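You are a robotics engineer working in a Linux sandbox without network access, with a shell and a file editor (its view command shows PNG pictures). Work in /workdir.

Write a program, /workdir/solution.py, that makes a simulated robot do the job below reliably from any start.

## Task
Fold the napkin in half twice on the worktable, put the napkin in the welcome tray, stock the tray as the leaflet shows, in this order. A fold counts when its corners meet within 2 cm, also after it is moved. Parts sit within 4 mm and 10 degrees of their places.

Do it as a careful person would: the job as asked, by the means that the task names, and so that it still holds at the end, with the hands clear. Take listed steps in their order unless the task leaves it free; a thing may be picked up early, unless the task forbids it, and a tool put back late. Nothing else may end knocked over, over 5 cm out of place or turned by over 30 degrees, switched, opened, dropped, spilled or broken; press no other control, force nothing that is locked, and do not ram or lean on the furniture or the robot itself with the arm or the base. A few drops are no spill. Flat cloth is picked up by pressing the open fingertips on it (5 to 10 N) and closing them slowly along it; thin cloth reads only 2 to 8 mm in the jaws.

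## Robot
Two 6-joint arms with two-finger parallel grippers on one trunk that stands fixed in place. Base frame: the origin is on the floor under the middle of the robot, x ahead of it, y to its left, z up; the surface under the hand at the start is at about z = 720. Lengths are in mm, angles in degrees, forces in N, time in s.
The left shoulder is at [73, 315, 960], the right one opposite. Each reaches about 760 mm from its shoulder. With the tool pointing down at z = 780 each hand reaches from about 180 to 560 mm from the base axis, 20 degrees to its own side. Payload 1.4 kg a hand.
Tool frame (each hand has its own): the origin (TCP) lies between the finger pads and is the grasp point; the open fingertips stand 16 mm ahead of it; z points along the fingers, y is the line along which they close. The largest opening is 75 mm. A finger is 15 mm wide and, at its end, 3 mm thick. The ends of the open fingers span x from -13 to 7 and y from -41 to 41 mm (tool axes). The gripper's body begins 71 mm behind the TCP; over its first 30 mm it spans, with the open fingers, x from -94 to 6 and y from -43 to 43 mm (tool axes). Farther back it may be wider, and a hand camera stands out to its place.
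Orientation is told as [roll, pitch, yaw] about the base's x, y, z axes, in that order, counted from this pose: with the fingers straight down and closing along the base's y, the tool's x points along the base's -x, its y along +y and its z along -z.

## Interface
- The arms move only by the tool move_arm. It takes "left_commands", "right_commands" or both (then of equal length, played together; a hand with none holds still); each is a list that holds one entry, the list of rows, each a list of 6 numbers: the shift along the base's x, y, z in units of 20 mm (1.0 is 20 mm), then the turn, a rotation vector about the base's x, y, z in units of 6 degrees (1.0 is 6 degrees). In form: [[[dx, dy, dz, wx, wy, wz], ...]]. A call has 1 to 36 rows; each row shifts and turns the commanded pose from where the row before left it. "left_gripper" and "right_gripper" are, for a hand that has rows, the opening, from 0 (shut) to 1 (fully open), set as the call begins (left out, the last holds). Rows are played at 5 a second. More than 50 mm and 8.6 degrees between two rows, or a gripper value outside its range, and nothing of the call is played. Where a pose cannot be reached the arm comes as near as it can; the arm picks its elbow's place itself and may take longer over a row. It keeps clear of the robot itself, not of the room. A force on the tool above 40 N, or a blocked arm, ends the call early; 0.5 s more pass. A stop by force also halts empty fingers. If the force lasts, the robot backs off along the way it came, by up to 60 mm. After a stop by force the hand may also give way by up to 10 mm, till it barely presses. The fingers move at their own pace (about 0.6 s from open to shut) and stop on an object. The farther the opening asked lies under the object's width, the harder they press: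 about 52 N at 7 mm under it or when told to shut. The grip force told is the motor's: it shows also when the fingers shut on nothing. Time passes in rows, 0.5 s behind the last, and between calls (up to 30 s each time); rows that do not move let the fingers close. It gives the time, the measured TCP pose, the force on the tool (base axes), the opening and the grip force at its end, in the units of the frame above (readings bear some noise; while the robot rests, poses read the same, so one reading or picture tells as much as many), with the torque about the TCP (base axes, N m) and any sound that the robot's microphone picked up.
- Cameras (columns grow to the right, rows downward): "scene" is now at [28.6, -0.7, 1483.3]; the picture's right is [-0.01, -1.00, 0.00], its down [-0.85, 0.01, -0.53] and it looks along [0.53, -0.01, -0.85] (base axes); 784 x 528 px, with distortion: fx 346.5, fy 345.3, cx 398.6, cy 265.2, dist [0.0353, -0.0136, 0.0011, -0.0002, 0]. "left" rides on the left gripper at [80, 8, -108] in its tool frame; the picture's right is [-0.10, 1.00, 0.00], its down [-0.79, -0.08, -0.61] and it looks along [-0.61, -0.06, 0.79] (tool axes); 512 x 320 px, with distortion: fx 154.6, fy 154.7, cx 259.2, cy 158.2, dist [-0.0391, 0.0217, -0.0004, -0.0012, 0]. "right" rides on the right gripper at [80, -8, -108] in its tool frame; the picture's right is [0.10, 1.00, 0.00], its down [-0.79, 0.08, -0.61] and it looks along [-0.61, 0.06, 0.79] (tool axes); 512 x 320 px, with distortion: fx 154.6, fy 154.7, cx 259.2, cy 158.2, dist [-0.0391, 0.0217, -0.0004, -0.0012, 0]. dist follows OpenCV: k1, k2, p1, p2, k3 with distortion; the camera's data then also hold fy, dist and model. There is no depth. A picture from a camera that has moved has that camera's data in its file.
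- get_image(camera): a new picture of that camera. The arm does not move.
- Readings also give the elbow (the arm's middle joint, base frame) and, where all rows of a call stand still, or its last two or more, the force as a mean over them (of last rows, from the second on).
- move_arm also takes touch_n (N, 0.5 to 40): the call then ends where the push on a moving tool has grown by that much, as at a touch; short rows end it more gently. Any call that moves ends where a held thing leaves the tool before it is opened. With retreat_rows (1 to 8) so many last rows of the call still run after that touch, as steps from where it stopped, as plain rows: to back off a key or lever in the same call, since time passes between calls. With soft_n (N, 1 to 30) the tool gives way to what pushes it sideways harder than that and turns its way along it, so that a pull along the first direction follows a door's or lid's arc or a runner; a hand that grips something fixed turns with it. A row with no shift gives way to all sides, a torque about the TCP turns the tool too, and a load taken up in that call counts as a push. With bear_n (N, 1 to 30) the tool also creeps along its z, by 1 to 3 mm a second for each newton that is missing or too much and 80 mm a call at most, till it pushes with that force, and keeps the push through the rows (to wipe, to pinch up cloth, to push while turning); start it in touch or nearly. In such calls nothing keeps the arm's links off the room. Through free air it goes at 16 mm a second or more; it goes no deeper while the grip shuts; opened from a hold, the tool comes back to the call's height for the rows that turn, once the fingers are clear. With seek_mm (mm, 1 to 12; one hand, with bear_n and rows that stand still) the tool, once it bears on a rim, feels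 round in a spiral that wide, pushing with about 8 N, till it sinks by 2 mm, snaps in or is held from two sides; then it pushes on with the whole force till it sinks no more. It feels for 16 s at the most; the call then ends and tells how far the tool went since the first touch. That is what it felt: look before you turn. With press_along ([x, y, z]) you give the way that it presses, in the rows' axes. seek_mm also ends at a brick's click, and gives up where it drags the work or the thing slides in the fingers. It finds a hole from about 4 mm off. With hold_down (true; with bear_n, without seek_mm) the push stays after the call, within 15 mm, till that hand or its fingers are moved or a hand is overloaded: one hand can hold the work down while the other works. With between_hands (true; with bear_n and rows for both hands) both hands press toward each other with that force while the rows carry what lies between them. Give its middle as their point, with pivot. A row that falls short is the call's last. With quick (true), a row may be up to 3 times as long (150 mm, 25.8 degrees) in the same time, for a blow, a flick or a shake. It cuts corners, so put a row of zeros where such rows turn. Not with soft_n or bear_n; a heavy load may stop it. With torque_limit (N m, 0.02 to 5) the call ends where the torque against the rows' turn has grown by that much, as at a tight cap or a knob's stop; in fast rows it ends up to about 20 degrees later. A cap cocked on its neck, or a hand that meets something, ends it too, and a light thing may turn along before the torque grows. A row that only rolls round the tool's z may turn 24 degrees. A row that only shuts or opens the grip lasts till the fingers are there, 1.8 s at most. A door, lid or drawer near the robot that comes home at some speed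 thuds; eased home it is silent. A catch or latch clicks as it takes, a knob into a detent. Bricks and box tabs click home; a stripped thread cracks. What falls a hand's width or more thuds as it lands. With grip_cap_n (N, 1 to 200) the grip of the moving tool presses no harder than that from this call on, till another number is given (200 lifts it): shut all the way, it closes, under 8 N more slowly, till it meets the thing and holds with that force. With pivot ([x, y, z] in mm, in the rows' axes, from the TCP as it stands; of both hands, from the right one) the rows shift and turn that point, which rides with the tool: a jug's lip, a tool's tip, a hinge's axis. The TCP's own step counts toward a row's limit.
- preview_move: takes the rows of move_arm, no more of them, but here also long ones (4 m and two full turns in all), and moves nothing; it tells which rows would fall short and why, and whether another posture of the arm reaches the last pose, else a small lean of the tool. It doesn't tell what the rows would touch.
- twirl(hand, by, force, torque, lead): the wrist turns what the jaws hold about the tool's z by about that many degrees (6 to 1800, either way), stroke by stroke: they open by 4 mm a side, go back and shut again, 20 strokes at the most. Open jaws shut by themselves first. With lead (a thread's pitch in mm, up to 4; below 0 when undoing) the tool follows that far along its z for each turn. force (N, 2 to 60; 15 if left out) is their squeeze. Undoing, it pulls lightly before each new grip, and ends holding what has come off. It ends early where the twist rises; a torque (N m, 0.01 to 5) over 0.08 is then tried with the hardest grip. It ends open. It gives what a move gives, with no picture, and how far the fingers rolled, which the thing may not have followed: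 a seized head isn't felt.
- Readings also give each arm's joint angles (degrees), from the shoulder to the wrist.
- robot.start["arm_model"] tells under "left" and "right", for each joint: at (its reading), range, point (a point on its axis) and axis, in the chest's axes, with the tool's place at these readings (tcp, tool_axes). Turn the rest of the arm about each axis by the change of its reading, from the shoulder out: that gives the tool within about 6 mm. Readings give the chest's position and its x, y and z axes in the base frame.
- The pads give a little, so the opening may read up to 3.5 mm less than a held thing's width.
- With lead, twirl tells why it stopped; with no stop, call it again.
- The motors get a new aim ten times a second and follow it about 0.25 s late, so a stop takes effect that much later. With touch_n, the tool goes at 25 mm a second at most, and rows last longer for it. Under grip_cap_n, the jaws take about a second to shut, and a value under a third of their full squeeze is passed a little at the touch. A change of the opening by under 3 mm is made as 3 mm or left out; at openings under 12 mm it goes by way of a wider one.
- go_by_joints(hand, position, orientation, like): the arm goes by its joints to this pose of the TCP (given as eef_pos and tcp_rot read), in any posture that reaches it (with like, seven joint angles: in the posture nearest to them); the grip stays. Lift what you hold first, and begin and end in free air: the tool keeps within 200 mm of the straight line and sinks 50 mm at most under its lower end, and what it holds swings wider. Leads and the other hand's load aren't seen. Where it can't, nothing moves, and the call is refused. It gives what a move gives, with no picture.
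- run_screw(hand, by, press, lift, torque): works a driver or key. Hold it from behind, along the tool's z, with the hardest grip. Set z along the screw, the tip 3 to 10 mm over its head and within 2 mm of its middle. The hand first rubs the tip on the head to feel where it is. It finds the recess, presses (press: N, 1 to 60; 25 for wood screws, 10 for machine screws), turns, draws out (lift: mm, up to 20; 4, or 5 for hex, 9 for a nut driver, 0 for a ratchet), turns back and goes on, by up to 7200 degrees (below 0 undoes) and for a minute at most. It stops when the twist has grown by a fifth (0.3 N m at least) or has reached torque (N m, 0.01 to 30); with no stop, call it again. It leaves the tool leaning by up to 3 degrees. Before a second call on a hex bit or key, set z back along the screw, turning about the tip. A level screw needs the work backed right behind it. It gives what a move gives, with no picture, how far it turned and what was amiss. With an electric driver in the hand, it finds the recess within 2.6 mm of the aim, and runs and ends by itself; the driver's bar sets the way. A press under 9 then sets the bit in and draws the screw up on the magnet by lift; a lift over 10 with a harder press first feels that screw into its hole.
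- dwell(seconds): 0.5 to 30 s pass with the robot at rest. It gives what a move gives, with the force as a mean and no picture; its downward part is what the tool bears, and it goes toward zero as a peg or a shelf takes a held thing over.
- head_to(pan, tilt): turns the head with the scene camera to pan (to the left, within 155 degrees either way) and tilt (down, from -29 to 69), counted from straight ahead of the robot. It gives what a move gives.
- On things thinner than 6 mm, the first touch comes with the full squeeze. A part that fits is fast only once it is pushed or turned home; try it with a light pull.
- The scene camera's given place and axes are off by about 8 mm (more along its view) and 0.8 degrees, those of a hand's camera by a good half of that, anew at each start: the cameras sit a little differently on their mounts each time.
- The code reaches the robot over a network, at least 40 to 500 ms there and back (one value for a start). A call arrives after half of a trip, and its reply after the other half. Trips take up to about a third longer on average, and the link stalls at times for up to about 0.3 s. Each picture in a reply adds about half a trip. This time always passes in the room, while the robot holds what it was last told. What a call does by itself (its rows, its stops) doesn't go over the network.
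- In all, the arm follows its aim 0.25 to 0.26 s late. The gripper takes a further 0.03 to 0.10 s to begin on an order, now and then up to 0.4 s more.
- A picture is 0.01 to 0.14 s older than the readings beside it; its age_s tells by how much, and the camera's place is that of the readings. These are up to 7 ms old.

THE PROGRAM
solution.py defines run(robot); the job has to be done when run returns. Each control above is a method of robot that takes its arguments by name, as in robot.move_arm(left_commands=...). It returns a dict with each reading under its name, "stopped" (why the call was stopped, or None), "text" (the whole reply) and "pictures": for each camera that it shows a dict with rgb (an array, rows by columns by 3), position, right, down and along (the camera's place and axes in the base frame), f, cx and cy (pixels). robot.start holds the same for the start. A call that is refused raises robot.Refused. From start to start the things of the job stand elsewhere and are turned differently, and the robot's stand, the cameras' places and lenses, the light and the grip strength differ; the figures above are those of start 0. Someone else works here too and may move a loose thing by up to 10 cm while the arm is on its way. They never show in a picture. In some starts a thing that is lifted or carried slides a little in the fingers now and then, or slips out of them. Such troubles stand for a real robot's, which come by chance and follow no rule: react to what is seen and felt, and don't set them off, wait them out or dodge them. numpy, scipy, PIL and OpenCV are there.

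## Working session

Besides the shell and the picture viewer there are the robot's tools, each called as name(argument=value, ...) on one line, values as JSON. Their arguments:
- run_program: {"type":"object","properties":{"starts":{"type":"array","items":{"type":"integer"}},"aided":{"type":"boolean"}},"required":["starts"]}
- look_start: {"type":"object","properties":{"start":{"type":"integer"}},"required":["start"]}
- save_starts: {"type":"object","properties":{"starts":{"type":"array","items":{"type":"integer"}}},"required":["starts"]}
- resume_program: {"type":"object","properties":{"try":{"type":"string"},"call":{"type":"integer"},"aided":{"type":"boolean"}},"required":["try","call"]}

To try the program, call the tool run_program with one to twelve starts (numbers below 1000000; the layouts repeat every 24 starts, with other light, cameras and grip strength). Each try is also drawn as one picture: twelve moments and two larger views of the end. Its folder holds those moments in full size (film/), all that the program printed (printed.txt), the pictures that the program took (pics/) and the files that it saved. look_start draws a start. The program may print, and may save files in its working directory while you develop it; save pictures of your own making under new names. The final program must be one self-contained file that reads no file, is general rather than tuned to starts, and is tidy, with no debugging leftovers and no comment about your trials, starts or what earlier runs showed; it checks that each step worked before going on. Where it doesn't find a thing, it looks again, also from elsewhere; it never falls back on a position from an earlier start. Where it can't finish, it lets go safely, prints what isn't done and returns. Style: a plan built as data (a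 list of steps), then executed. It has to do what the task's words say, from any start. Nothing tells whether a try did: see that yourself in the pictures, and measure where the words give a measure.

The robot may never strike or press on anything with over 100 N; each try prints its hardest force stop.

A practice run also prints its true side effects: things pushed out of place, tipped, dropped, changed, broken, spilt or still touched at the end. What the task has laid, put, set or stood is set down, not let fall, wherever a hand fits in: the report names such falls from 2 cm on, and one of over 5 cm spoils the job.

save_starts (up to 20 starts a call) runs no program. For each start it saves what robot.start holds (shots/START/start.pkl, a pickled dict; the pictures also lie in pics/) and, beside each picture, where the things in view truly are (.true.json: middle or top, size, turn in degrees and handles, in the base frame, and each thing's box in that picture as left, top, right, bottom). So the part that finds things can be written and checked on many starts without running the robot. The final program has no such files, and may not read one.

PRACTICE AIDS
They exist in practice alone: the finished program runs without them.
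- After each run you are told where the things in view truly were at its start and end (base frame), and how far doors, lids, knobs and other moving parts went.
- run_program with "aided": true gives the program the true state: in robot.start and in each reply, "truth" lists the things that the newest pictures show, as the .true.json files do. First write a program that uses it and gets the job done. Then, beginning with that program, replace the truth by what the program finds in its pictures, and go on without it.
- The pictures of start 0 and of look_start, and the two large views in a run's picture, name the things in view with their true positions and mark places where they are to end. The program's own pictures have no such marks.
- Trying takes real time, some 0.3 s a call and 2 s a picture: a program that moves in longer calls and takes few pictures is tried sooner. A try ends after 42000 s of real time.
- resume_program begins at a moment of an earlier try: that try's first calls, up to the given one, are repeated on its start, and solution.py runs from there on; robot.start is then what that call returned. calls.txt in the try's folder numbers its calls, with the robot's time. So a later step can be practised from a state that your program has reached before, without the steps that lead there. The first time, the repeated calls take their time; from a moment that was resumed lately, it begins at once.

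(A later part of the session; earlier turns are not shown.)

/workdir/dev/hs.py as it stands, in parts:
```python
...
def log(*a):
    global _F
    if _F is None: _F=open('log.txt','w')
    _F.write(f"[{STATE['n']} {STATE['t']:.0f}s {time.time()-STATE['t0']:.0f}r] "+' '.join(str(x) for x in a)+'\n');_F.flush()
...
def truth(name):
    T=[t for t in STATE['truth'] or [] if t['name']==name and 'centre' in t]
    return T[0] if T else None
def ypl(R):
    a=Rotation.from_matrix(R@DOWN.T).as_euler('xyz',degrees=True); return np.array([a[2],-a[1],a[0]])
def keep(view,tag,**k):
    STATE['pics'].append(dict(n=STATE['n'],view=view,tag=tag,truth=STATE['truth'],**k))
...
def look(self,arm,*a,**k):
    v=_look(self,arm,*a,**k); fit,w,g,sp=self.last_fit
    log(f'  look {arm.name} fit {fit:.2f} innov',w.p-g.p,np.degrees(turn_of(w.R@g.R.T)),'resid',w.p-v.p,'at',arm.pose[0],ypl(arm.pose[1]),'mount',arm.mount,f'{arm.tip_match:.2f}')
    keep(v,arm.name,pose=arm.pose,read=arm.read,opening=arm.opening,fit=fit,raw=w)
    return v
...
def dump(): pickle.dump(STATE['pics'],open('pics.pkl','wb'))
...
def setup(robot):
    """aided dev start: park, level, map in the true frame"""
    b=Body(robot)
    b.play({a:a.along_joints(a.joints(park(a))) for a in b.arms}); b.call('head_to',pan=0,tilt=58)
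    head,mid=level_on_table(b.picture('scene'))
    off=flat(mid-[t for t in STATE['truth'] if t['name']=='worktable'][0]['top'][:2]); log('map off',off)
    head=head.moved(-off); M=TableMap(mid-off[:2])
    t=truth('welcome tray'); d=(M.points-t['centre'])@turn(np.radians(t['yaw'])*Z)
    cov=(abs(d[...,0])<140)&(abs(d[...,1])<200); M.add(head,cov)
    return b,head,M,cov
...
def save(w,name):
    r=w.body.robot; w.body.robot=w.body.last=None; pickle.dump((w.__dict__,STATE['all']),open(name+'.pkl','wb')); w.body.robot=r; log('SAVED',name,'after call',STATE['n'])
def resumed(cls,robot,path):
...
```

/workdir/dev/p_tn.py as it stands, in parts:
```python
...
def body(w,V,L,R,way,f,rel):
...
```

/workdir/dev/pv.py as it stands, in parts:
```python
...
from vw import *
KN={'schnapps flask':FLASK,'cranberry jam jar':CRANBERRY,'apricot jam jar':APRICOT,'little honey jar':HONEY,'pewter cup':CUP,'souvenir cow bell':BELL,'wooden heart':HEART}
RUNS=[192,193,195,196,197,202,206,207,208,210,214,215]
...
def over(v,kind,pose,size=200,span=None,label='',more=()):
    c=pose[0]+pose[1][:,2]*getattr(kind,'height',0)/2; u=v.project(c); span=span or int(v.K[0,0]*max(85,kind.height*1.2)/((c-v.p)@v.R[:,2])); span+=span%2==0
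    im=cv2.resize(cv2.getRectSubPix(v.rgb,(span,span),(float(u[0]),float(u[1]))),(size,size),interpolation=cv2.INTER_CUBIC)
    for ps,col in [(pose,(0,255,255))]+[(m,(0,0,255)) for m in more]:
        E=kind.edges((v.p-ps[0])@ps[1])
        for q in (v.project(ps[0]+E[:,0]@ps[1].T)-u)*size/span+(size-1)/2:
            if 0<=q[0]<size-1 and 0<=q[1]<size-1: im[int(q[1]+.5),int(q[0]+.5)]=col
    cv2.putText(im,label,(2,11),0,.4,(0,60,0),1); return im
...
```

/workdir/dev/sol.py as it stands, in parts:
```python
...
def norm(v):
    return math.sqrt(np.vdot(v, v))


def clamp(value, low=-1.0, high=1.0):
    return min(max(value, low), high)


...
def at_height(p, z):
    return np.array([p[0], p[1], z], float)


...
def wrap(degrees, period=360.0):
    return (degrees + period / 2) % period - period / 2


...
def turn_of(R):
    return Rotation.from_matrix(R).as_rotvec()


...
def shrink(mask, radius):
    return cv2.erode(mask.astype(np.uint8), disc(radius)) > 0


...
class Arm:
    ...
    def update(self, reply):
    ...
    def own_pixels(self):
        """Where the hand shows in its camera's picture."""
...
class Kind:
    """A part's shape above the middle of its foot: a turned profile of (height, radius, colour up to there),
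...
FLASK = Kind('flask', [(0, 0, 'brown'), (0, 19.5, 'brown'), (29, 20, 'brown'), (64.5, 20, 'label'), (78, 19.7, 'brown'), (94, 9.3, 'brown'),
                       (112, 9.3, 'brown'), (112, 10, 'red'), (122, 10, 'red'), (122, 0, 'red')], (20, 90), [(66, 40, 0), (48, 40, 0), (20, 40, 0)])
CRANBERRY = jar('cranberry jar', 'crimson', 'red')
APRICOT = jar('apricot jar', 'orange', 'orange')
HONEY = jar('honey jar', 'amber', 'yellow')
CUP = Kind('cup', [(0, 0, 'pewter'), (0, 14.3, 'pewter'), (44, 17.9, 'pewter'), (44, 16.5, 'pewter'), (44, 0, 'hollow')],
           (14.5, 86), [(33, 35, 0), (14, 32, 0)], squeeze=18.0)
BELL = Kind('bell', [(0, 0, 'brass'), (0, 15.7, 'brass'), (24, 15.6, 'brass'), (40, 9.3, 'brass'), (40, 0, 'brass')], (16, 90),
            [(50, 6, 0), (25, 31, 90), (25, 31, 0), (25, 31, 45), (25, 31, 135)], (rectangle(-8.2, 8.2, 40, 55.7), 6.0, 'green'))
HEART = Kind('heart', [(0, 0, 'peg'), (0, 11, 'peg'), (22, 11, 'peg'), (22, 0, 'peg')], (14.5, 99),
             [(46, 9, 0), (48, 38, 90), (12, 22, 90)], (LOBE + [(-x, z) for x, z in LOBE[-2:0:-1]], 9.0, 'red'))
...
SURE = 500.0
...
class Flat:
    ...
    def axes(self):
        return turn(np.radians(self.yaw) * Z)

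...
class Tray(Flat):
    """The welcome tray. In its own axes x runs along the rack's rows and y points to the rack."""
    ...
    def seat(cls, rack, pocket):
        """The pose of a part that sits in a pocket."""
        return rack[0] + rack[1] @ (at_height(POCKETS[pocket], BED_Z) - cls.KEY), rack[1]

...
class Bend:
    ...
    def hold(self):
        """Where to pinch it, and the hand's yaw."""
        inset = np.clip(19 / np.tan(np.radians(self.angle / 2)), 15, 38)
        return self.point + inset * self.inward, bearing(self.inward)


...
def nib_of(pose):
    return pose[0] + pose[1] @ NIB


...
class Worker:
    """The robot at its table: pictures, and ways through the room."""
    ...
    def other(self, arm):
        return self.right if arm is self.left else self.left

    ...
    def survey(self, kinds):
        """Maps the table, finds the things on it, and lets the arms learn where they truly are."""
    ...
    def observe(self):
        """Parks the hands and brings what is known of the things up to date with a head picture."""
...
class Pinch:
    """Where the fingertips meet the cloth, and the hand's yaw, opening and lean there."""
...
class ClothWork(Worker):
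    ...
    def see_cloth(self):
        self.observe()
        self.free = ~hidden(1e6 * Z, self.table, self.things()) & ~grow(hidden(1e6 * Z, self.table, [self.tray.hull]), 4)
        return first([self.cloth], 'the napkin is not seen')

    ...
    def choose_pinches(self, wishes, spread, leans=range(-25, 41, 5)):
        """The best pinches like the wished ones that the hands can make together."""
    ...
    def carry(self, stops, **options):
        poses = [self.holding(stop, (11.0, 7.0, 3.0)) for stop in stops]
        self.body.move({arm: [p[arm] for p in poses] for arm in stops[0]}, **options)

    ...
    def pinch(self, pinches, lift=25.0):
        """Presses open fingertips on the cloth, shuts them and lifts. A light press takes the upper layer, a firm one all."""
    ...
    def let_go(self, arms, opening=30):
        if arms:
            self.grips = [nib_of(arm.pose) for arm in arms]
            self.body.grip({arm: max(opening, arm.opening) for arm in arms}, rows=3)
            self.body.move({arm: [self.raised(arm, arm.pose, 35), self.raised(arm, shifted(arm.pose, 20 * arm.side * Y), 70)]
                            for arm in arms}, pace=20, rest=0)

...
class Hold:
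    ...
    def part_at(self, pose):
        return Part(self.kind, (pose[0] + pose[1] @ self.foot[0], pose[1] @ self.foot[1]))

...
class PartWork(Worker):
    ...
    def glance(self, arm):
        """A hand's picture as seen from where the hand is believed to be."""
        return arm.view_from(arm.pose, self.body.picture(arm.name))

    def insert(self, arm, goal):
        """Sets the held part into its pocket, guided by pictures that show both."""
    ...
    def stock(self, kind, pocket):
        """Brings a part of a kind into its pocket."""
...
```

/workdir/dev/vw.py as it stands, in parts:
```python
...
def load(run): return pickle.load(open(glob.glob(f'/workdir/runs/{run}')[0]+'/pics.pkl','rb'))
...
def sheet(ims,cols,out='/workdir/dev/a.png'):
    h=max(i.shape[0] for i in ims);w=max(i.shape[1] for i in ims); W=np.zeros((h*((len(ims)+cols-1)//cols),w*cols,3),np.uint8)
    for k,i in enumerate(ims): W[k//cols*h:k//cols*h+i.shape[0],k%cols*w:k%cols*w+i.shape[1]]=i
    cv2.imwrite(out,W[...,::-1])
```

```bash
cd /workdir/dev; cat > hl.py <<'E'
"""logging for the real flow: truth is used for the logs alone"""
from hs import *
import hs
KN={'schnapps flask':FLASK,'cranberry jam jar':CRANBERRY,'apricot jam jar':APRICOT,'little honey jar':HONEY,'pewter cup':CUP,'souvenir cow bell':BELL,'wooden heart':HEART}
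OFF=np.zeros(3)
def tpart(kind,near):
    T=[t for t in STATE['truth'] or [] if KN.get(t['name']) is kind and 'centre' in t]
    return min(T,key=lambda t:norm(t['centre']+OFF-near)) if T else None
def perr(p):
    t=tpart(p.kind,p.middle)
    if not t: return '?'
    return f"{p.middle-t['centre']-OFF} tilt {np.degrees(np.arccos(clamp(p.pose[1][2,2]))):.0f}/{t['tilt']}"
def toff(kind,pocket,near):
    t=tpart(kind,near); y=truth('welcome tray')
    if not(t and y): return '?'
    T=Tray(np.array(y['centre'],float),y['yaw']); s=Tray.seat(T.rack,pocket)[0]
    return f"{np.array(t['centre'])-s-kind.height/2*Z} tilt {t['tilt']}"+(f" yaw {wrap(t['yaw']-y['yaw'],180):.0f}" if kind.slab else '')
def part_hooks(w,other=None):
    def hook(tag,*a):
        if tag=='sight':
            p,s,v=a; log('SIGHT',p.kind.name,'err',perr(s),'moved',s.middle-p.middle,f'score {s.score:.0f} fit {s.fit:.2f}'); STATE['pics'][-1].update(parts=[s],what='sight')
        elif tag=='atpick':
            arm,pick,mv=a; STATE['mv']=mv; log('PICK',arm.name,mv.hold.kind.name,'ypl',ypl(pick.pose[1]),'w',mv.hold.width,'pad',mv.hold.pad[2],'open',pick.opening,f'cost {mv.cost:.1f}','err',arm.pose[0]-pick.pose[0],'goal',mv.goal.pocket,mv.goal.pose[0])
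        elif tag=='inhand':
            h,foot,fit,v,pose,hand=a; p=replace(h,foot=foot).part_at(pose)
            log('  inhand',f'fit {fit:.2f}','shift',foot[0]-h.foot[0],'turn',np.degrees(turn_of(foot[1]@h.foot[1].T)),'err',perr(p))
            if STATE['pics'][-1]['view'] is not v: keep(v,'glance',pose=pose)
            STATE['pics'][-1].update(parts=[p],what='inhand',hold=h,hand=hand,tool=pose)
        elif tag=='level': log('  level',a[0])
        elif tag=='rack':
            r,fit,v,b=a; log('  rack',f'fit {fit:.2f}',r[0]-w.tray.rack[0],np.degrees(turn_of(r[1]@w.tray.axes.T))); STATE['pics'][-1].update(rack=r,behind=b,seated=dict(w.seated))
        elif tag=='off': mv=STATE['mv']; log('  OFF',a[0],'true',toff(mv.hold.kind,mv.goal.pocket,a[1].pose[0]),'F',a[1].force)
        elif tag in('down','seek') and len(a)>1: log('  '+tag.upper(),a[0].pose[0]-a[1][0],'F',a[0].force,a[2]['text'][-200:].replace('\n',' ') if tag=='seek' else '')
        elif tag=='set': log('  SET',a[0].hold.part_at(a[0].pose).pose[0]-a[1][0],'F',a[0].force)
        elif tag=='seated':
            arm,kind,rack,pocket=a; keep(w.glance(arm),'glance',pose=arm.pose,what='seated',rack=rack,kind=kind,pocket=pocket,hand=arm.own_pixels(),seated=dict(w.seated)); log('SEATED',kind.name,toff(kind,pocket,arm.pose[0])); dump()
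        elif tag=='trouble': log('TROUBLE',a[0],[l.split('in ')[-1] for l in traceback.format_exc().split('\n') if 'File' in l][-4:]); dump()
        elif other: other(tag,*a)
    sol.HOOK=hook
_obs=Worker.observe
def obs(s):
    t0=time.process_time(); _obs(s); T=[t for t in STATE['truth'] or [] if t['name']=='worktable']
    if T: OFF[:2]=(s.table.low+s.table.high)/2-T[0]['top'][:2]
    y=truth('welcome tray'); STATE['pics'][-1].update(parts=list(map(replace,s.loose)),cloth=s.cloth,tray=s.tray)
    bad=[f'{p.kind.name[:5]} {p.score:.0f} {perr(p)}' for p in s.loose if p.score<SURE or not tpart(p.kind,p.middle) or norm(p.middle-tpart(p.kind,p.middle)['centre']-OFF)>8] if y else [f'{p.kind.name[:5]} {p.score:.0f} {p.middle}' for p in s.loose if p.score<SURE]
    log(f'OBSERVE cpu {time.process_time()-t0:.1f}',*([ 'tray',(s.tray.centre-y['centre']-OFF)[:2],round(wrap(s.tray.yaw-y['yaw']),1),y['centre'][:2],y['yaw']] if y else []),*bad)
Worker.observe=obs
hs.nap=lambda *a:None
def store(w,name):
    r=w.body.robot; w.body.robot=w.body.last=None; pickle.dump((w.__dict__,OFF),open(name+'.pkl','wb')); w.body.robot=r; log('SAVED',name,'after call',STATE['n'])
def restored(cls,robot,path):
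    w=cls.__new__(cls); w.__dict__,OFF[:]=pickle.load(open(path,'rb')); w.body.robot=robot; return w
Kind.__reduce__=lambda k:(kind_named,(k.name,))
def kind_named(n): return [k for k in KN.values() if k.name==n][0]
E
cat > p_parts1.py <<'E'
import sys; sys.path.insert(0,'/workdir/dev')
from hl import *
class Job(NapkinWork,PartWork): pass
STEPS=[(FLASK,0),(HONEY,3),(APRICOT,2),(CRANBERRY,1),(HEART,6),(BELL,5),(CUP,4),(CUP,7)]
def heap_away(w):
    c=w.see_cloth(); A=w.right
    Q=w.choose_pinches({A:Pinch(c.middle,0,70,press=6)},80); w.pinch(Q,60)
    R=A.pose[1]; bed=w.tray.bed
    w.carry([{A:(at_height(nib_of(A.pose),900),R)},{A:(at_height(bed,900),R)},{A:(at_height(bed,750),R)}],pace=30,loaded=True); w.let_go([A],70)
@guarded
def run(robot):
    w=Job(robot); part_hooks(w); w.survey([k for k,_ in STEPS])
    try: heap_away(w)
    except Trouble as e: log('heap',e)
    for k,p in STEPS:
        if time.time()-STATE['t0']>LIMIT: break
        store(w,f'before{p}')
        try: w.stock(k,p)
        except Trouble as e: log('FAIL',k.name,e)
    w.observe()
LIMIT=900
E
echo "import sys; sys.path.insert(0,'/workdir/dev')
from p_parts1 import run" > ../solution.py; python -c "import p_parts1"
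```

```text
(no output)
```

run_program(starts=[810,816,818,831], aided=true)

```text
start 810: the program ran to its end; ended at 785 s after 395 calls; force stops 0; side effects: none; picture: runs/082_start810/film.png
truly, at the start (base frame, mm): napkin middle [457.0, 40.0, 742.0], its own corners [[462.0, 38.0, 720.0], [503.0, -40.0, 725.0], [401.0, 6.0, 721.0], [464.0, 132.0, 721.0]], 20% lying open; worktable top [660.0, -5.0, 720.0], turned -90.0 degrees; welcome tray top [477.0, -402.0, 726.0], turned 14.0 degrees; welcome tray middle [462.0, -341.0, 734.0], turned 14.0 degrees; schnapps flask middle [398.0, 492.0, 740.0], turned 4.0 degrees; cranberry jam jar middle [559.0, 401.0, 753.0], turned 155.0 degrees; apricot jam jar middle [326.0, 255.0, 753.0], turned -78.0 degrees; little honey jar middle [495.0, 294.0, 753.0], turned -88.0 degrees; pewter cup middle [492.0, 374.0, 751.0], turned -88.0 degrees; pewter cup middle [601.0, 328.0, 751.0], turned -132.0 degrees; souvenir cow bell middle [420.0, 291.0, 757.0], turned -88.0 degrees; wooden heart middle [339.0, 343.0, 759.0], turned 8.0 degrees; pantry board middle [458.0, 332.0, 724.0], turned -88.0 degrees
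truly, at the end (base frame, mm): napkin middle [485.0, -397.0, 743.0], its own corners [[537.0, -370.0, 727.0], [554.0, -459.0, 733.0], [412.0, -446.0, 727.0], [509.0, -347.0, 727.0]], 21% lying open; worktable top [660.0, -5.0, 720.0], turned -90.0 degrees; welcome tray top [482.0, -407.0, 726.0], turned 15.0 degrees; welcome tray middle [466.0, -346.0, 734.0], turned 15.0 degrees; schnapps flask middle [348.0, -227.0, 787.0], turned -85.0 degrees; cranberry jam jar middle [402.0, -205.0, 752.0], turned 68.0 degrees; apricot jam jar middle [456.0, -198.0, 750.0], turned -152.0 degrees; little honey jar middle [509.0, -182.0, 755.0], turned 115.0 degrees; pewter cup middle [492.0, 374.0, 751.0], turned -88.0 degrees; pewter cup middle [601.0, 328.0, 751.0], turned -132.0 degrees; souvenir cow bell middle [419.0, -276.0, 754.0], turned -165.0 degrees; wooden heart middle [476.0, -264.0, 756.0], turned -166.0 degrees

start 816: the program ran to its end; ended at 773 s after 337 calls; force stops 0; side effects: welcome jam is still touched; picture: runs/082_start816/film.png
truly, at the start (base frame, mm): napkin middle [457.0, 40.0, 742.0], its own corners [[462.0, 38.0, 720.0], [503.0, -40.0, 725.0], [401.0, 6.0, 721.0], [464.0, 132.0, 721.0]], 20% lying open; worktable top [660.0, -5.0, 720.0], turned -90.0 degrees; welcome tray top [536.0, -276.0, 726.0], turned 166.0 degrees; welcome tray middle [521.0, -337.0, 734.0], turned 166.0 degrees; schnapps flask middle [333.0, 363.0, 790.0], turned -149.0 degrees; cranberry jam jar middle [661.0, 262.0, 740.0], turned -86.0 degrees; apricot jam jar middle [267.0, 301.0, 740.0], turned 87.0 degrees; little honey jar middle [602.0, 360.0, 753.0], turned -122.0 degrees; pewter cup middle [539.0, 404.0, 751.0], turned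 52.0 degrees; pewter cup middle [424.0, 365.0, 751.0], turned -92.0 degrees; souvenir cow bell middle [422.0, 285.0, 757.0], turned -92.0 degrees; wooden heart middle [410.0, 481.0, 730.0], turned 179.0 degrees; pantry board middle [463.0, 324.0, 724.0], turned -92.0 degrees
truly, at the end (base frame, mm): napkin middle [515.0, -291.0, 744.0], its own corners [[523.0, -238.0, 727.0], [582.0, -343.0, 728.0], [480.0, -326.0, 726.0], [500.0, -215.0, 738.0]], 20% lying open; worktable top [660.0, -5.0, 720.0], turned -90.0 degrees; welcome tray top [536.0, -276.0, 726.0], turned 166.0 degrees; welcome tray middle [521.0, -337.0, 734.0], turned 166.0 degrees; schnapps flask middle [565.0, -498.0, 787.0], turned 145.0 degrees; cranberry jam jar middle [511.0, -487.0, 760.0], turned -1.0 degrees; apricot jam jar middle [465.0, -466.0, 753.0], turned 131.0 degrees; little honey jar middle [405.0, -458.0, 750.0], turned -9.0 degrees; pewter cup middle [539.0, 403.0, 751.0], turned 52.0 degrees; pewter cup middle [424.0, 365.0, 751.0], turned -92.0 degrees; souvenir cow bell middle [421.0, 285.0, 757.0], turned -92.0 degrees; wooden heart middle [410.0, 481.0, 730.0], turned 179.0 degrees
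/workdir/dev/sol.py:1064: RuntimeWarning: invalid value encountered in divide
  across = along[:, ::-1] * [1, -1] / long[:, None]
/workdir/dev/sol.py:1066: RuntimeWarning: invalid value encountered in divide
  colours = np.mean([sample(image, (uv + k * along / long[:, None])[:, None] + s[:, None] * across[:, None]) for k in (-1, 0, 1)], axis=0)
  r = _umath_linalg.det(a, signature=signature)
EXC ~~^^^^^^^^^^^^^^^^^^^^^^^^
    raise LinAlgError("SVD did not converge")
numpy.linalg.LinAlgError: SVD did not converge

start 818: the program ran to its end; ended at 141 s after 57 calls; force stops 0; side effects: welcome flask is still touched; picture: runs/082_start818/film.png
truly, at the start (base frame, mm): napkin middle [507.0, 90.0, 742.0], its own corners [[512.0, 88.0, 720.0], [553.0, 10.0, 725.0], [451.0, 56.0, 721.0], [514.0, 182.0, 721.0]], 20% lying open; worktable top [710.0, 45.0, 720.0], turned -90.0 degrees; welcome tray top [589.0, -256.0, 726.0], turned 158.0 degrees; welcome tray middle [565.0, -314.0, 734.0], turned 158.0 degrees; schnapps flask middle [622.0, 447.0, 790.0], turned -78.0 degrees; cranberry jam jar middle [638.0, 369.0, 753.0], turned -78.0 degrees; apricot jam jar middle [387.0, 305.0, 753.0], turned -1.0 degrees; little honey jar middle [565.0, 354.0, 753.0], turned -78.0 degrees; pewter cup middle [501.0, 464.0, 751.0], turned 85.0 degrees; pewter cup middle [429.0, 436.0, 751.0], turned -13.0 degrees; souvenir cow bell middle [446.0, 292.0, 757.0], turned 97.0 degrees; wooden heart middle [394.0, 359.0, 759.0], turned -172.0 degrees; pantry board middle [522.0, 386.0, 724.0], turned -78.0 degrees
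truly, at the end (base frame, mm): napkin middle [600.0, -287.0, 742.0], its own corners [[631.0, -263.0, 727.0], [661.0, -360.0, 736.0], [534.0, -301.0, 727.0], [567.0, -213.0, 727.0]], 21% lying open; worktable top [710.0, 45.0, 720.0], turned -90.0 degrees; welcome tray top [589.0, -256.0, 726.0], turned 158.0 degrees; welcome tray middle [565.0, -314.0, 734.0], turned 158.0 degrees; schnapps flask middle [580.0, -492.0, 801.0], turned 160.0 degrees; cranberry jam jar middle [638.0, 369.0, 753.0], turned -78.0 degrees; apricot jam jar middle [387.0, 305.0, 753.0], turned -1.0 degrees; little honey jar middle [565.0, 354.0, 753.0], turned -78.0 degrees; pewter cup middle [501.0, 464.0, 751.0], turned 85.0 degrees; pewter cup middle [429.0, 436.0, 751.0], turned -13.0 degrees; souvenir cow bell middle [446.0, 292.0, 757.0], turned 97.0 degrees; wooden heart middle [394.0, 359.0, 759.0], turned -172.0 degrees
/workdir/dev/sol.py:1064: RuntimeWarning: invalid value encountered in divide
  across = along[:, ::-1] * [1, -1] / long[:, None]
/workdir/dev/sol.py:1066: RuntimeWarning: invalid value encountered in divide
  colours = np.mean([sample(image, (uv + k * along / long[:, None])[:, None] + s[:, None] * across[:, None]) for k in (-1, 0, 1)], axis=0)
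  r = _umath_linalg.det(a, signature=signature)
EXC ~~^^^^^^^^^^^^^^^^^^^^^^^^
    raise LinAlgError("SVD did not converge")
numpy.linalg.LinAlgError: SVD did not converge

start 831: the program ran to its end; ended at 217 s after 92 calls; force stops 0; side effects: welcome honey is still touched; picture: runs/082_start831/film.png
truly, at the start (base frame, mm): napkin middle [507.0, -60.0, 742.0], its own corners [[512.0, -62.0, 720.0], [553.0, -140.0, 725.0], [451.0, -94.0, 721.0], [514.0, 32.0, 721.0]], 20% lying open; worktable top [710.0, -105.0, 720.0], turned -90.0 degrees; welcome tray top [545.0, -476.0, 726.0], turned -4.0 degrees; welcome tray middle [549.0, -413.0, 734.0], turned -4.0 degrees; schnapps flask middle [635.0, 318.0, 790.0], turned -113.0 degrees; cranberry jam jar middle [474.0, 312.0, 753.0], turned -102.0 degrees; apricot jam jar middle [382.0, 152.0, 753.0], turned -159.0 degrees; little honey jar middle [563.0, 196.0, 753.0], turned -88.0 degrees; pewter cup middle [379.0, 249.0, 751.0], turned -171.0 degrees; pewter cup middle [551.0, 310.0, 751.0], turned 51.0 degrees; souvenir cow bell middle [488.0, 194.0, 757.0], turned -88.0 degrees; wooden heart middle [405.0, 305.0, 759.0], turned -119.0 degrees
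truly, at the end (base frame, mm): napkin middle [544.0, -478.0, 744.0], its own corners [[566.0, -470.0, 727.0], [608.0, -534.0, 729.0], [529.0, -523.0, 727.0], [532.0, -406.0, 727.0]], 19% lying open; worktable top [710.0, -105.0, 720.0], turned -90.0 degrees; welcome tray middle [549.0, -413.0, 734.0], turned -4.0 degrees; schnapps flask middle [480.0, -262.0, 787.0], turned -175.0 degrees; cranberry jam jar middle [474.0, 312.0, 753.0], turned -102.0 degrees; apricot jam jar middle [382.0, 152.0, 753.0], turned -159.0 degrees; little honey jar middle [644.0, -274.0, 782.0], turned 154.0 degrees; pewter cup middle [379.0, 249.0, 751.0], turned -171.0 degrees; pewter cup middle [551.0, 310.0, 751.0], turned 51.0 degrees; souvenir cow bell middle [488.0, 194.0, 757.0], turned -88.0 degrees; wooden heart middle [405.0, 305.0, 759.0], turned -119.0 degrees; welcome tray leaflet middle [866.0, -145.0, 853.0], turned -79.0 degrees
/workdir/dev/sol.py:1064: RuntimeWarning: invalid value encountered in divide
  across = along[:, ::-1] * [1, -1] / long[:, None]
/workdir/dev/sol.py:1066: RuntimeWarning: invalid value encountered in divide
  colours = np.mean([sample(image, (uv + k * along / long[:, None])[:, None] + s[:, None] * across[:, None]) for k in (-1, 0, 1)], axis=0)
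  r = _umath_linalg.det(a, signature=signature)
EXC ~~^^^^^^^^^^^^^^^^^^^^^^^^
    raise LinAlgError("SVD did not converge")
numpy.linalg.LinAlgError: SVD did not converge
```

```bash
cd /workdir/runs; sed -E 's/ +/ /g' 082_start810/log.txt | grep -v "look " | cut -c1-170 | head -120
```

```text
[4 6s 20r] OBSERVE cpu 6.6 tray [0.6 1.1] -0.0 [462.0, -341.0] 14.0
[16 32s 47r] OBSERVE cpu 1.1 tray [0.5 1.1] -0.1 [462.0, -341.0] 14.0
[24 55s 122r] grip right 7.0 16.1N nib [458.8 54.1 721.7] [ 0.8 10.5 0.3] F [ 1.4 0.4 10.3]
[27 66s 173r] grip right 70.0 0.1N nib [ 472.8 -391.9 753. ] [-2.3 13.6 3.9] F [-0.9 0.4 2.2]
[28 67s 177r] SAVED before0 after call 28
[31 72s 182r] OBSERVE cpu 1.1 tray [0.5 1.1] -0.1 [462.0, -341.0] 14.0
[33 76s 187r] SIGHT flask err [-0.7 -1.4 -3. ] tilt 91/90 moved [ 0.4 0.3 -2.9] score 4175 fit 0.94
[37 83s 191r] PICK left flask ypl [ 94.2 -36.2 -0. ] w 40 pad 0.0 open 64 cost 2.8 err [-2. 0.6 -1.5] goal None [353.9 -2.9 720. ]
[38 86s 195r] grip left 39.1 22.3N nib [392.3 492.8 729.9] [ 94. -35.7 0.7] F [0.1 1.1 2.1]
[38 86s 195r] level 80.0
[41 96s 207r] inhand fit 0.68 shift [ 1.8 -1.6 -0.6] turn [ 0.5 1. -0.8] err [ 7.1 -0.3 -7. ] tilt 5/4
[43 99s 210r] SET [-0. 0.6 -3.2] F [-1.2 0.5 1.1]
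[44 100s 211r] grip left 56.2 0.0N nib [362.5 -11. 775.7] [-52. 57.1 2.4] F [-1.1 1.4 1. ]
[48 110s 221r] OBSERVE cpu 2.1 tray [0.6 1. ] -0.0 [462.0, -341.0] 14.0
[50 118s 228r] SIGHT flask err [ 1.1 0.9 -1.8] tilt 0/0 moved [ 0.7 0.2 -1.8] score 1077 fit 0.65
[53 123s 231r] PICK right flask ypl [39.5 -0. 0. ] w 40 pad 0.0 open 64 cost 0.0 err [0.3 1.3 0.3] goal 0 [ 343.3 -209.7 726. ]
[54 126s 235r] grip right 39.1 22.1N nib [342.9 -4.8 771.4] [39.1 0.2 0.8] F [-2. -2.8 1.6]
[54 126s 235r] level 25.0
[56 130s 239r] inhand fit 0.83 shift [ 2.1 -1.1 0.1] turn [ 0.8 0.4 -0.1] err [ 0.9 0.3 -1. ] tilt 1/1
[56 130s 240r] rack fit 0.88 [ 1. -0.2 -0.8] [ 0.1 -0.2 0. ]
[61 135s 246r] inhand fit 0.82 shift [-0. -0. -0.2] turn [ 0.2 -0.2 -0. ] err [ 0.1 -0. -1.5] tilt 1/2
[61 135s 246r] rack fit 0.90 [-1.1 -0.1 -1.1] [-0.2 -0.3 0.2]
[61 135s 246r] OFF [ 0.2 1.6 14.2] true [ 0.2 1. 14. ] tilt 2 F [-3.7 0.4 -1.1]
[65 139s 250r] inhand fit 0.80 shift [-0. 0. 0.] turn [-0. 0. 0.] err [ 0.4 0.1 -1.5] tilt 1/2
[65 139s 250r] rack fit 0.90 [ 0.2 0.2 -1.6] [-0.1 -0.3 0.2]
[65 139s 250r] OFF [-0.9 1.5 13.5] true [ 0.2 1. 13. ] tilt 2 F [-2.1 -0.6 -1.3]
[66 139s 250r] inhand fit 0.80 shift [ 0. -0. -0.1] turn [ 0. -0. -0.] err [ 0.4 0.1 -1.5] tilt 1/2
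[66 139s 250r] rack fit 0.90 [-0. 0.2 -1.6] [-0.2 -0.3 0.2]
[66 139s 250r] OFF [-0.6 1.5 13.6] true [ 0.2 1. 13. ] tilt 2 F [-2.1 -0.6 -1.3]
[67 141s 252r] DOWN [-1.4 -0.6 0.1] F [-0.1 -0.1 2.8] 
[68 142s 254r] grip right 56.2 0.1N nib [ 336.9 -211.6 776.5] [13.4 0.2 0.8] F [ 1.1 -0.6 2.1]
[70 145s 256r] SEATED flask [-0.8 -1. 0. ] tilt 0
[70 145s 256r] SAVED before3 after call 70
[73 150s 261r] OBSERVE cpu 1.1 tray [0.4 1.1] -0.1 [462.0, -341.0] 14.0
[75 156s 267r] SIGHT honey jar err [-0.8 -0.7 -0.2] tilt 0/0 moved [-0.3 0.1 -0.2] score 1971 fit 0.83
[79 162s 271r] PICK left honey jar ypl [ 1.3 -0. 0. ] w 40 pad 0.0 open 64 cost 0.1 err [-0.7 0.1 -1.1] goal None [353.9 -2.9 720. ]
[80 166s 274r] grip left 39.4 21.4N nib [485. 302. 753.4] [ 1.4 -0.7 -0.2] F [-3.6 0. -0.3]
[80 166s 274r] level 25.0
[82 171s 280r] inhand fit 0.89 shift [-12.7 -0.6 -2.7] turn [ 0.5 -24.8 0.1] err [ 2.8 -3.7 2.8] tilt 25/1
[82 171s 280r] level 8.0
[84 175s 285r] inhand fit 0.99 shift [-0.9 1.2 0.3] turn [ 0.1 -0.1 0.1] err [ 4.9 0.9 -0.1] tilt 1/24
[86 178s 288r] SET [-3.1 -3.6 4.8] F [-3.8 3. 5.8]
[87 180s 289r] grip left 56.5 0.0N nib [340.7 -8.5 741.6] [ 20.6 -26.1 0.7] F [0.3 0.8 1.6]
[91 188s 298r] OBSERVE cpu 1.7 tray [0.4 1.1] -0.1 [462.0, -341.0] 14.0
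[93 196s 305r] SIGHT honey jar err [ 1.6 1.1 -2. ] tilt 3/0 moved [ 1.6 0.8 -2. ] score 1398 fit 0.64
[97 202s 310r] PICK right honey jar ypl [40.3 -5. 0. ] w 40 pad 0.0 open 64 cost 0.4 err [ 0.3 -0.6 0.5] goal 3 [ 503.5 -170. 726. ]
[98 206s 313r] grip right 38.9 21.0N nib [326.5 -14.3 742.2] [40.9 -5. -0.2] F [-3.8 -4.2 1.2]
[98 206s 313r] level 25.0
[100 210s 318r] inhand fit 0.76 shift [ 1.4 -0.1 -0.5] turn [ 0. -0.2 -0. ] err [ 1.2 1.4 -1.1] tilt 1/1
[100 210s 318r] rack fit 0.99 [ 0. 0.5 -1.2] [-0.3 -0.3 -0. ]
[105 216s 325r] inhand fit 0.78 shift [-0.5 0.1 0.2] turn [-0.2 -0.7 -0. ] err [ 0.7 2.2 -1.1] tilt 0/1
[105 216s 325r] rack fit 0.97 [ 0.1 1.9 -1.4] [-0.7 -0.4 0.3]
[105 216s 325r] OFF [-0.9 -1.8 15.6] true [-0.9 -0.9 15. ] tilt 1 F [-5.6 -1.7 -0.1]
[109 219s 330r] inhand fit 0.86 shift [-14.5 -0.4 -5.1] turn [ -0.2 -24.1 -0.1] err [5.5 3.1 1.1] tilt 24/1
[109 219s 330r] rack fit 0.91 [ 0.1 1.3 -0.7] [-0.5 -0.3 0.3]
[109 219s 330r] OFF [13.3 4.2 10.9] true [-0.9 1.1 7. ] tilt 1 F [-1.3 -0.8 -1.8]
[113 223s 335r] inhand fit 1.00 shift [ 0.3 0.2 -0.3] turn [-0.2 0.1 -0.1] err [9.4 0.6 1.7] tilt 22/3
[113 223s 335r] rack fit 0.92 [ 3. -1. -0.6] [-0.4 -0.4 -0.2]
[113 223s 335r] OFF [ 8.2 5.6 15.9] true [-5.9 2.1 12. ] tilt 3 F [-5.1 -1.7 0.4]
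[114 224s 337r] level 25.0
[116 229s 343r] inhand fit 1.00 shift [ 1.3 -0.3 -0.2] turn [-0.3 0.4 -0.2] err [-0.9 5.5 -1.2] tilt 1/24
[116 229s 343r] level 8.0
[118 236s 350r] inhand fit 1.00 shift [-0.6 0.8 -1. ] turn [-0.2 -0.1 -0.1] err [ 5.4 -2.2 -0.4] tilt 3/25
[120 238s 354r] SET [-5.8 1. 3.6] F [ 0.4 -1.2 5.5]
[121 240s 355r] grip right 55.8 0.0N nib [345.3 5.5 741.9] [-20. -29.9 0.6] F [-0.5 0.2 1.3]
[123 244s 357r] grip right 71.8 0.0N nib [343.4 2.4 814. ] [-20.8 -30.8 -0.4] F [-0.9 0. -0.8]
[124 246s 359r] TROUBLE the right hand cannot reach [ 506. -171. 761.] ['make', 'insert', 'move', 'along_line']
[126 251s 365r] OBSERVE cpu 1.6 tray [0.4 1.1] -0.1 [462.0, -341.0] 14.0
[128 259s 373r] SIGHT honey jar err [ 0.7 1.5 -1.9] tilt 4/0 moved [ 0.5 1.6 -1.9] score 1454 fit 0.65
[132 265s 377r] PICK right honey jar ypl [47.7 -5. 0. ] w 40 pad 0.0 open 64 cost 0.4 err [1.6 1. 1.3] goal 3 [ 503.5 -169.9 726. ]
[133 269s 381r] grip right 39.6 21.1N nib [326.4 -1.7 744.1] [47.7 -5.1 -0.1] F [-4.5 -5. 1.3]
[133 269s 381r] level 25.0
[135 273s 386r] inhand fit 0.85 shift [-9.7 -0.3 -3.3] turn [ -0.6 -23.3 -0.2] err [5.2 2.2 0.9] tilt 24/0
[135 273s 386r] level 25.0
[137 277s 392r] inhand fit 0.95 shift [ 1.2 1.5 -1.2] turn [-0.5 0.2 -0.1] err [ 2.5 -6.5 0.6] tilt 2/24
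[137 277s 392r] rack fit 0.81 [ 0.1 -2.7 -0.8] [0. 0.5 0.1]
[142 282s 399r] inhand fit 0.93 shift [-0.5 -0.6 0.1] turn [-0.3 -0. -0.3] err [ 0.8 -4.8 -1.9] tilt 0/24
[142 282s 399r] rack fit 0.80 [-1.8 -1.6 -2.5] [-0.1 0.6 0.4]
[142 282s 399r] OFF [ 2.5 -1.6 16.3] true [ 0.1 3.1 15. ] tilt 24 F [-4. 0. 0.5]
[146 286s 404r] inhand fit 0.89 shift [0. 0.2 0.1] turn [-0.3 0.1 -0.1] err [ 1. -4.8 -1.5] tilt 1/25
[146 286s 404r] rack fit 0.85 [-1.3 -2.1 -2.4] [-0.2 0.6 0.4]
[146 286s 404r] OFF [ 1.3 1.4 13.9] true [-0.9 5.1 12. ] tilt 25 F [-5.8 -1. 1.1]
[150 290s 408r] inhand fit 0.91 shift [-0.2 0.2 0.4] turn [-0.2 0. -0.1] err [ 1. -5.2 -1.6] tilt 2/24
[150 290s 408r] rack fit 0.77 [-1.3 -2.4 -2.2] [-0.1 0.6 0.3]
[150 290s 408r] OFF [ 2.4 1.5 12.4] true [ 0.1 5.1 11. ] tilt 24 F [ 0.7 0.2 -0.6]
[151 291s 411r] DOWN [ 1. -0.4 7.1] F [-6.6 -0.9 5.2] 
[156 296s 417r] inhand fit 0.94 shift [ 0.3 0.1 -0.3] turn [-0.2 0.1 -0.1] err [ 1.5 -4. -0.2] tilt 0/23
[156 296s 417r] rack fit 0.78 [-0.9 -1.5 -1.2] [-0.1 0.5 0.4]
[156 296s 417r] OFF [ 0.2 -1. 15.7] true [-1.9 3.1 14. ] tilt 23 F [ 3.5 -0.1 -2.9]
[160 300s 421r] inhand fit 0.93 shift [ 0.2 0.2 -0.2] turn [-0.1 0.1 -0. ] err [ 2.2 -3.6 0.3] tilt 1/24
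[160 300s 421r] rack fit 0.78 [-0.9 -1.4 -1.2] [-0.1 0.4 0.4]
[160 300s 421r] OFF [-0.3 0.4 17.1] true [-2.9 4.1 15. ] tilt 24 F [ 5.7 0.6 -2.1]
[161 302s 424r] DOWN [ 4.5 -1.6 6.5] F [-3.8 -1.6 3.3] 
[162 320s 448r] ! the right tool went since the first touch: [0.0, -1.5, -2.0]
[162 320s 448r] SEEK [ 4.9 -4.4 2. ] F [-7.3 0.1 8.8] 40.0] the right tool went since the first touch: [0.0, -1.5, -2.0] chest position: [-0.2, 0.0, 960.2] chest axes: [[
[163 321s 451r] grip right 56.1 0.1N nib [ 503.3 -173. 739.3] [-64.7 -29.7 -1.1] F [-6.1 -0.6 6.8]
[165 323s 454r] SEATED honey jar [0.1 2.1 5. ] tilt 24
[165 323s 454r] SAVED before2 after call 165
[168 329s 460r] OBSERVE cpu 1.0 tray [0.5 0.4] -0.1 [462.0, -340.0] 14.0
[171 340s 469r] SIGHT apricot jar err [ 1.9 -0.3 -2.7] tilt 2/0 moved [ 2.6 0.6 -2.7] score 2088 fit 0.87
[175 346s 473r] PICK right apricot jar ypl [59.8 35. 0. ] w 40 pad 8.0 open 64 cost 2.1 err [0.5 0.9 0. ] goal 2 [ 450.1 -182.8 726. ]
[176 349s 477r] grip right 39.1 21.2N nib [324.5 264.4 755.8] [60.1 35.8 -0.5] F [-1. -2.1 3. ]
[176 349s 478r] level 60.0
[178 357s 487r] inhand fit 0.84 shift [ 2.8 0.5 -2.9] turn [-0.2 -1.4 0.1] err [ 0.5 -0.1 -0.3] tilt 1/2
[178 357s 487r] rack fit 0.85 [ 1.4 -0.3 -1.5] [-0.2 -0.3 -0. ]
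[183 362s 493r] inhand fit 0.89 shift [-0.3 -0.3 -0.4] turn [-0.1 -0.4 0. ] err [ 0.9 -0.7 0.7] tilt 1/2
[183 362s 493r] rack fit 0.92 [ 1.1 -1.4 -1.1] [ 0.1 -0.5 -0. ]
[183 362s 493r] OFF [-0.2 -0.9 13.7] true [ 0.5 -0.6 12. ] tilt 2 F [-4.5 -2.3 0. ]
[184 362s 494r] inhand fit 0.90 shift [ 0. -0. -0.2] turn [ 0. -0.1 -0. ] err [ 0.7 -0.7 0.9] tilt 2/2
[184 362s 494r] rack fit 0.89 [ 1.1 -1.3 -1.1] [ 0.1 -0.6 0. ]
[184 362s 494r] OFF [-0.3 -1. 13.7] true [ 0.5 -0.6 12. ] tilt 2 F [-4.5 -2.3 0. ]
[185 362s 494r] inhand fit 0.88 shift [-0. 0.1 0.1] turn [-0.1 0. 0.1] err [ 0.8 -0.6 0.8] tilt 1/2
[185 362s 494r] rack fit 0.85 [ 1.3 -1.5 -1.3] [ 0. -0.6 -0.1]
[185 362s 494r] OFF [-0.5 -0.7 13.9] true [ 0.5 -0.6 12. ] tilt 2 F [-4.5 -2.3 0. ]
[186 364s 497r] DOWN [-0.4 0.2 1.2] F [-2.3 2. 10.5] 
[187 366s 498r] grip right 56.2 0.1N nib [ 449.8 -187.5 747.3] [-15.1 32.6 -1.1] F [-0.3 0.4 2.5]
[189 368s 501r] SEATED apricot jar [0.5 0.4 0. ] tilt 0
[189 368s 501r] SAVED before1 after call 189
[192 374s 507r] OBSERVE cpu 1.0 tray [0.4 0.5] -0.1 [462.0, -340.0] 14.0
[194 380s 515r] SIGHT cranberry jar err [-1.3 -1.3 -1.9] tilt 1/0 moved [-0.3 -0.3 -1.9] score 1754 fit 0.71
```

```bash
cd /workdir/dev; cat > t102.py <<'E'
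from pv import *
import hl
def crop(p,size=250):
    v=p['view']; q=p['parts'][0]; h=p['hold']; im=v.rgb.copy(); im[p['hand']&~shrink(p['hand'],1)]=(0,255,0)
    w=copy.copy(v); w.rgb=im
    return over(w,q.kind,q.pose,size,label=f"{p['n']} {q.kind.name}",more=[h.part_at(p['tool']).pose])
if __name__=='__main__':
    ims=[]
    for r in sys.argv[1:]:
        P=[p for p in load(r) if p.get('what')=='inhand']; last=None
        for p in P:
            if last is None or p['n']-last>9 or p['n'] in(109,): ims.append(crop(p))
            last=p['n']
    sheet(ims[:24],6)
E
python t102.py 082_start810 082_start816 082_start818
```

```text
(no output)
```

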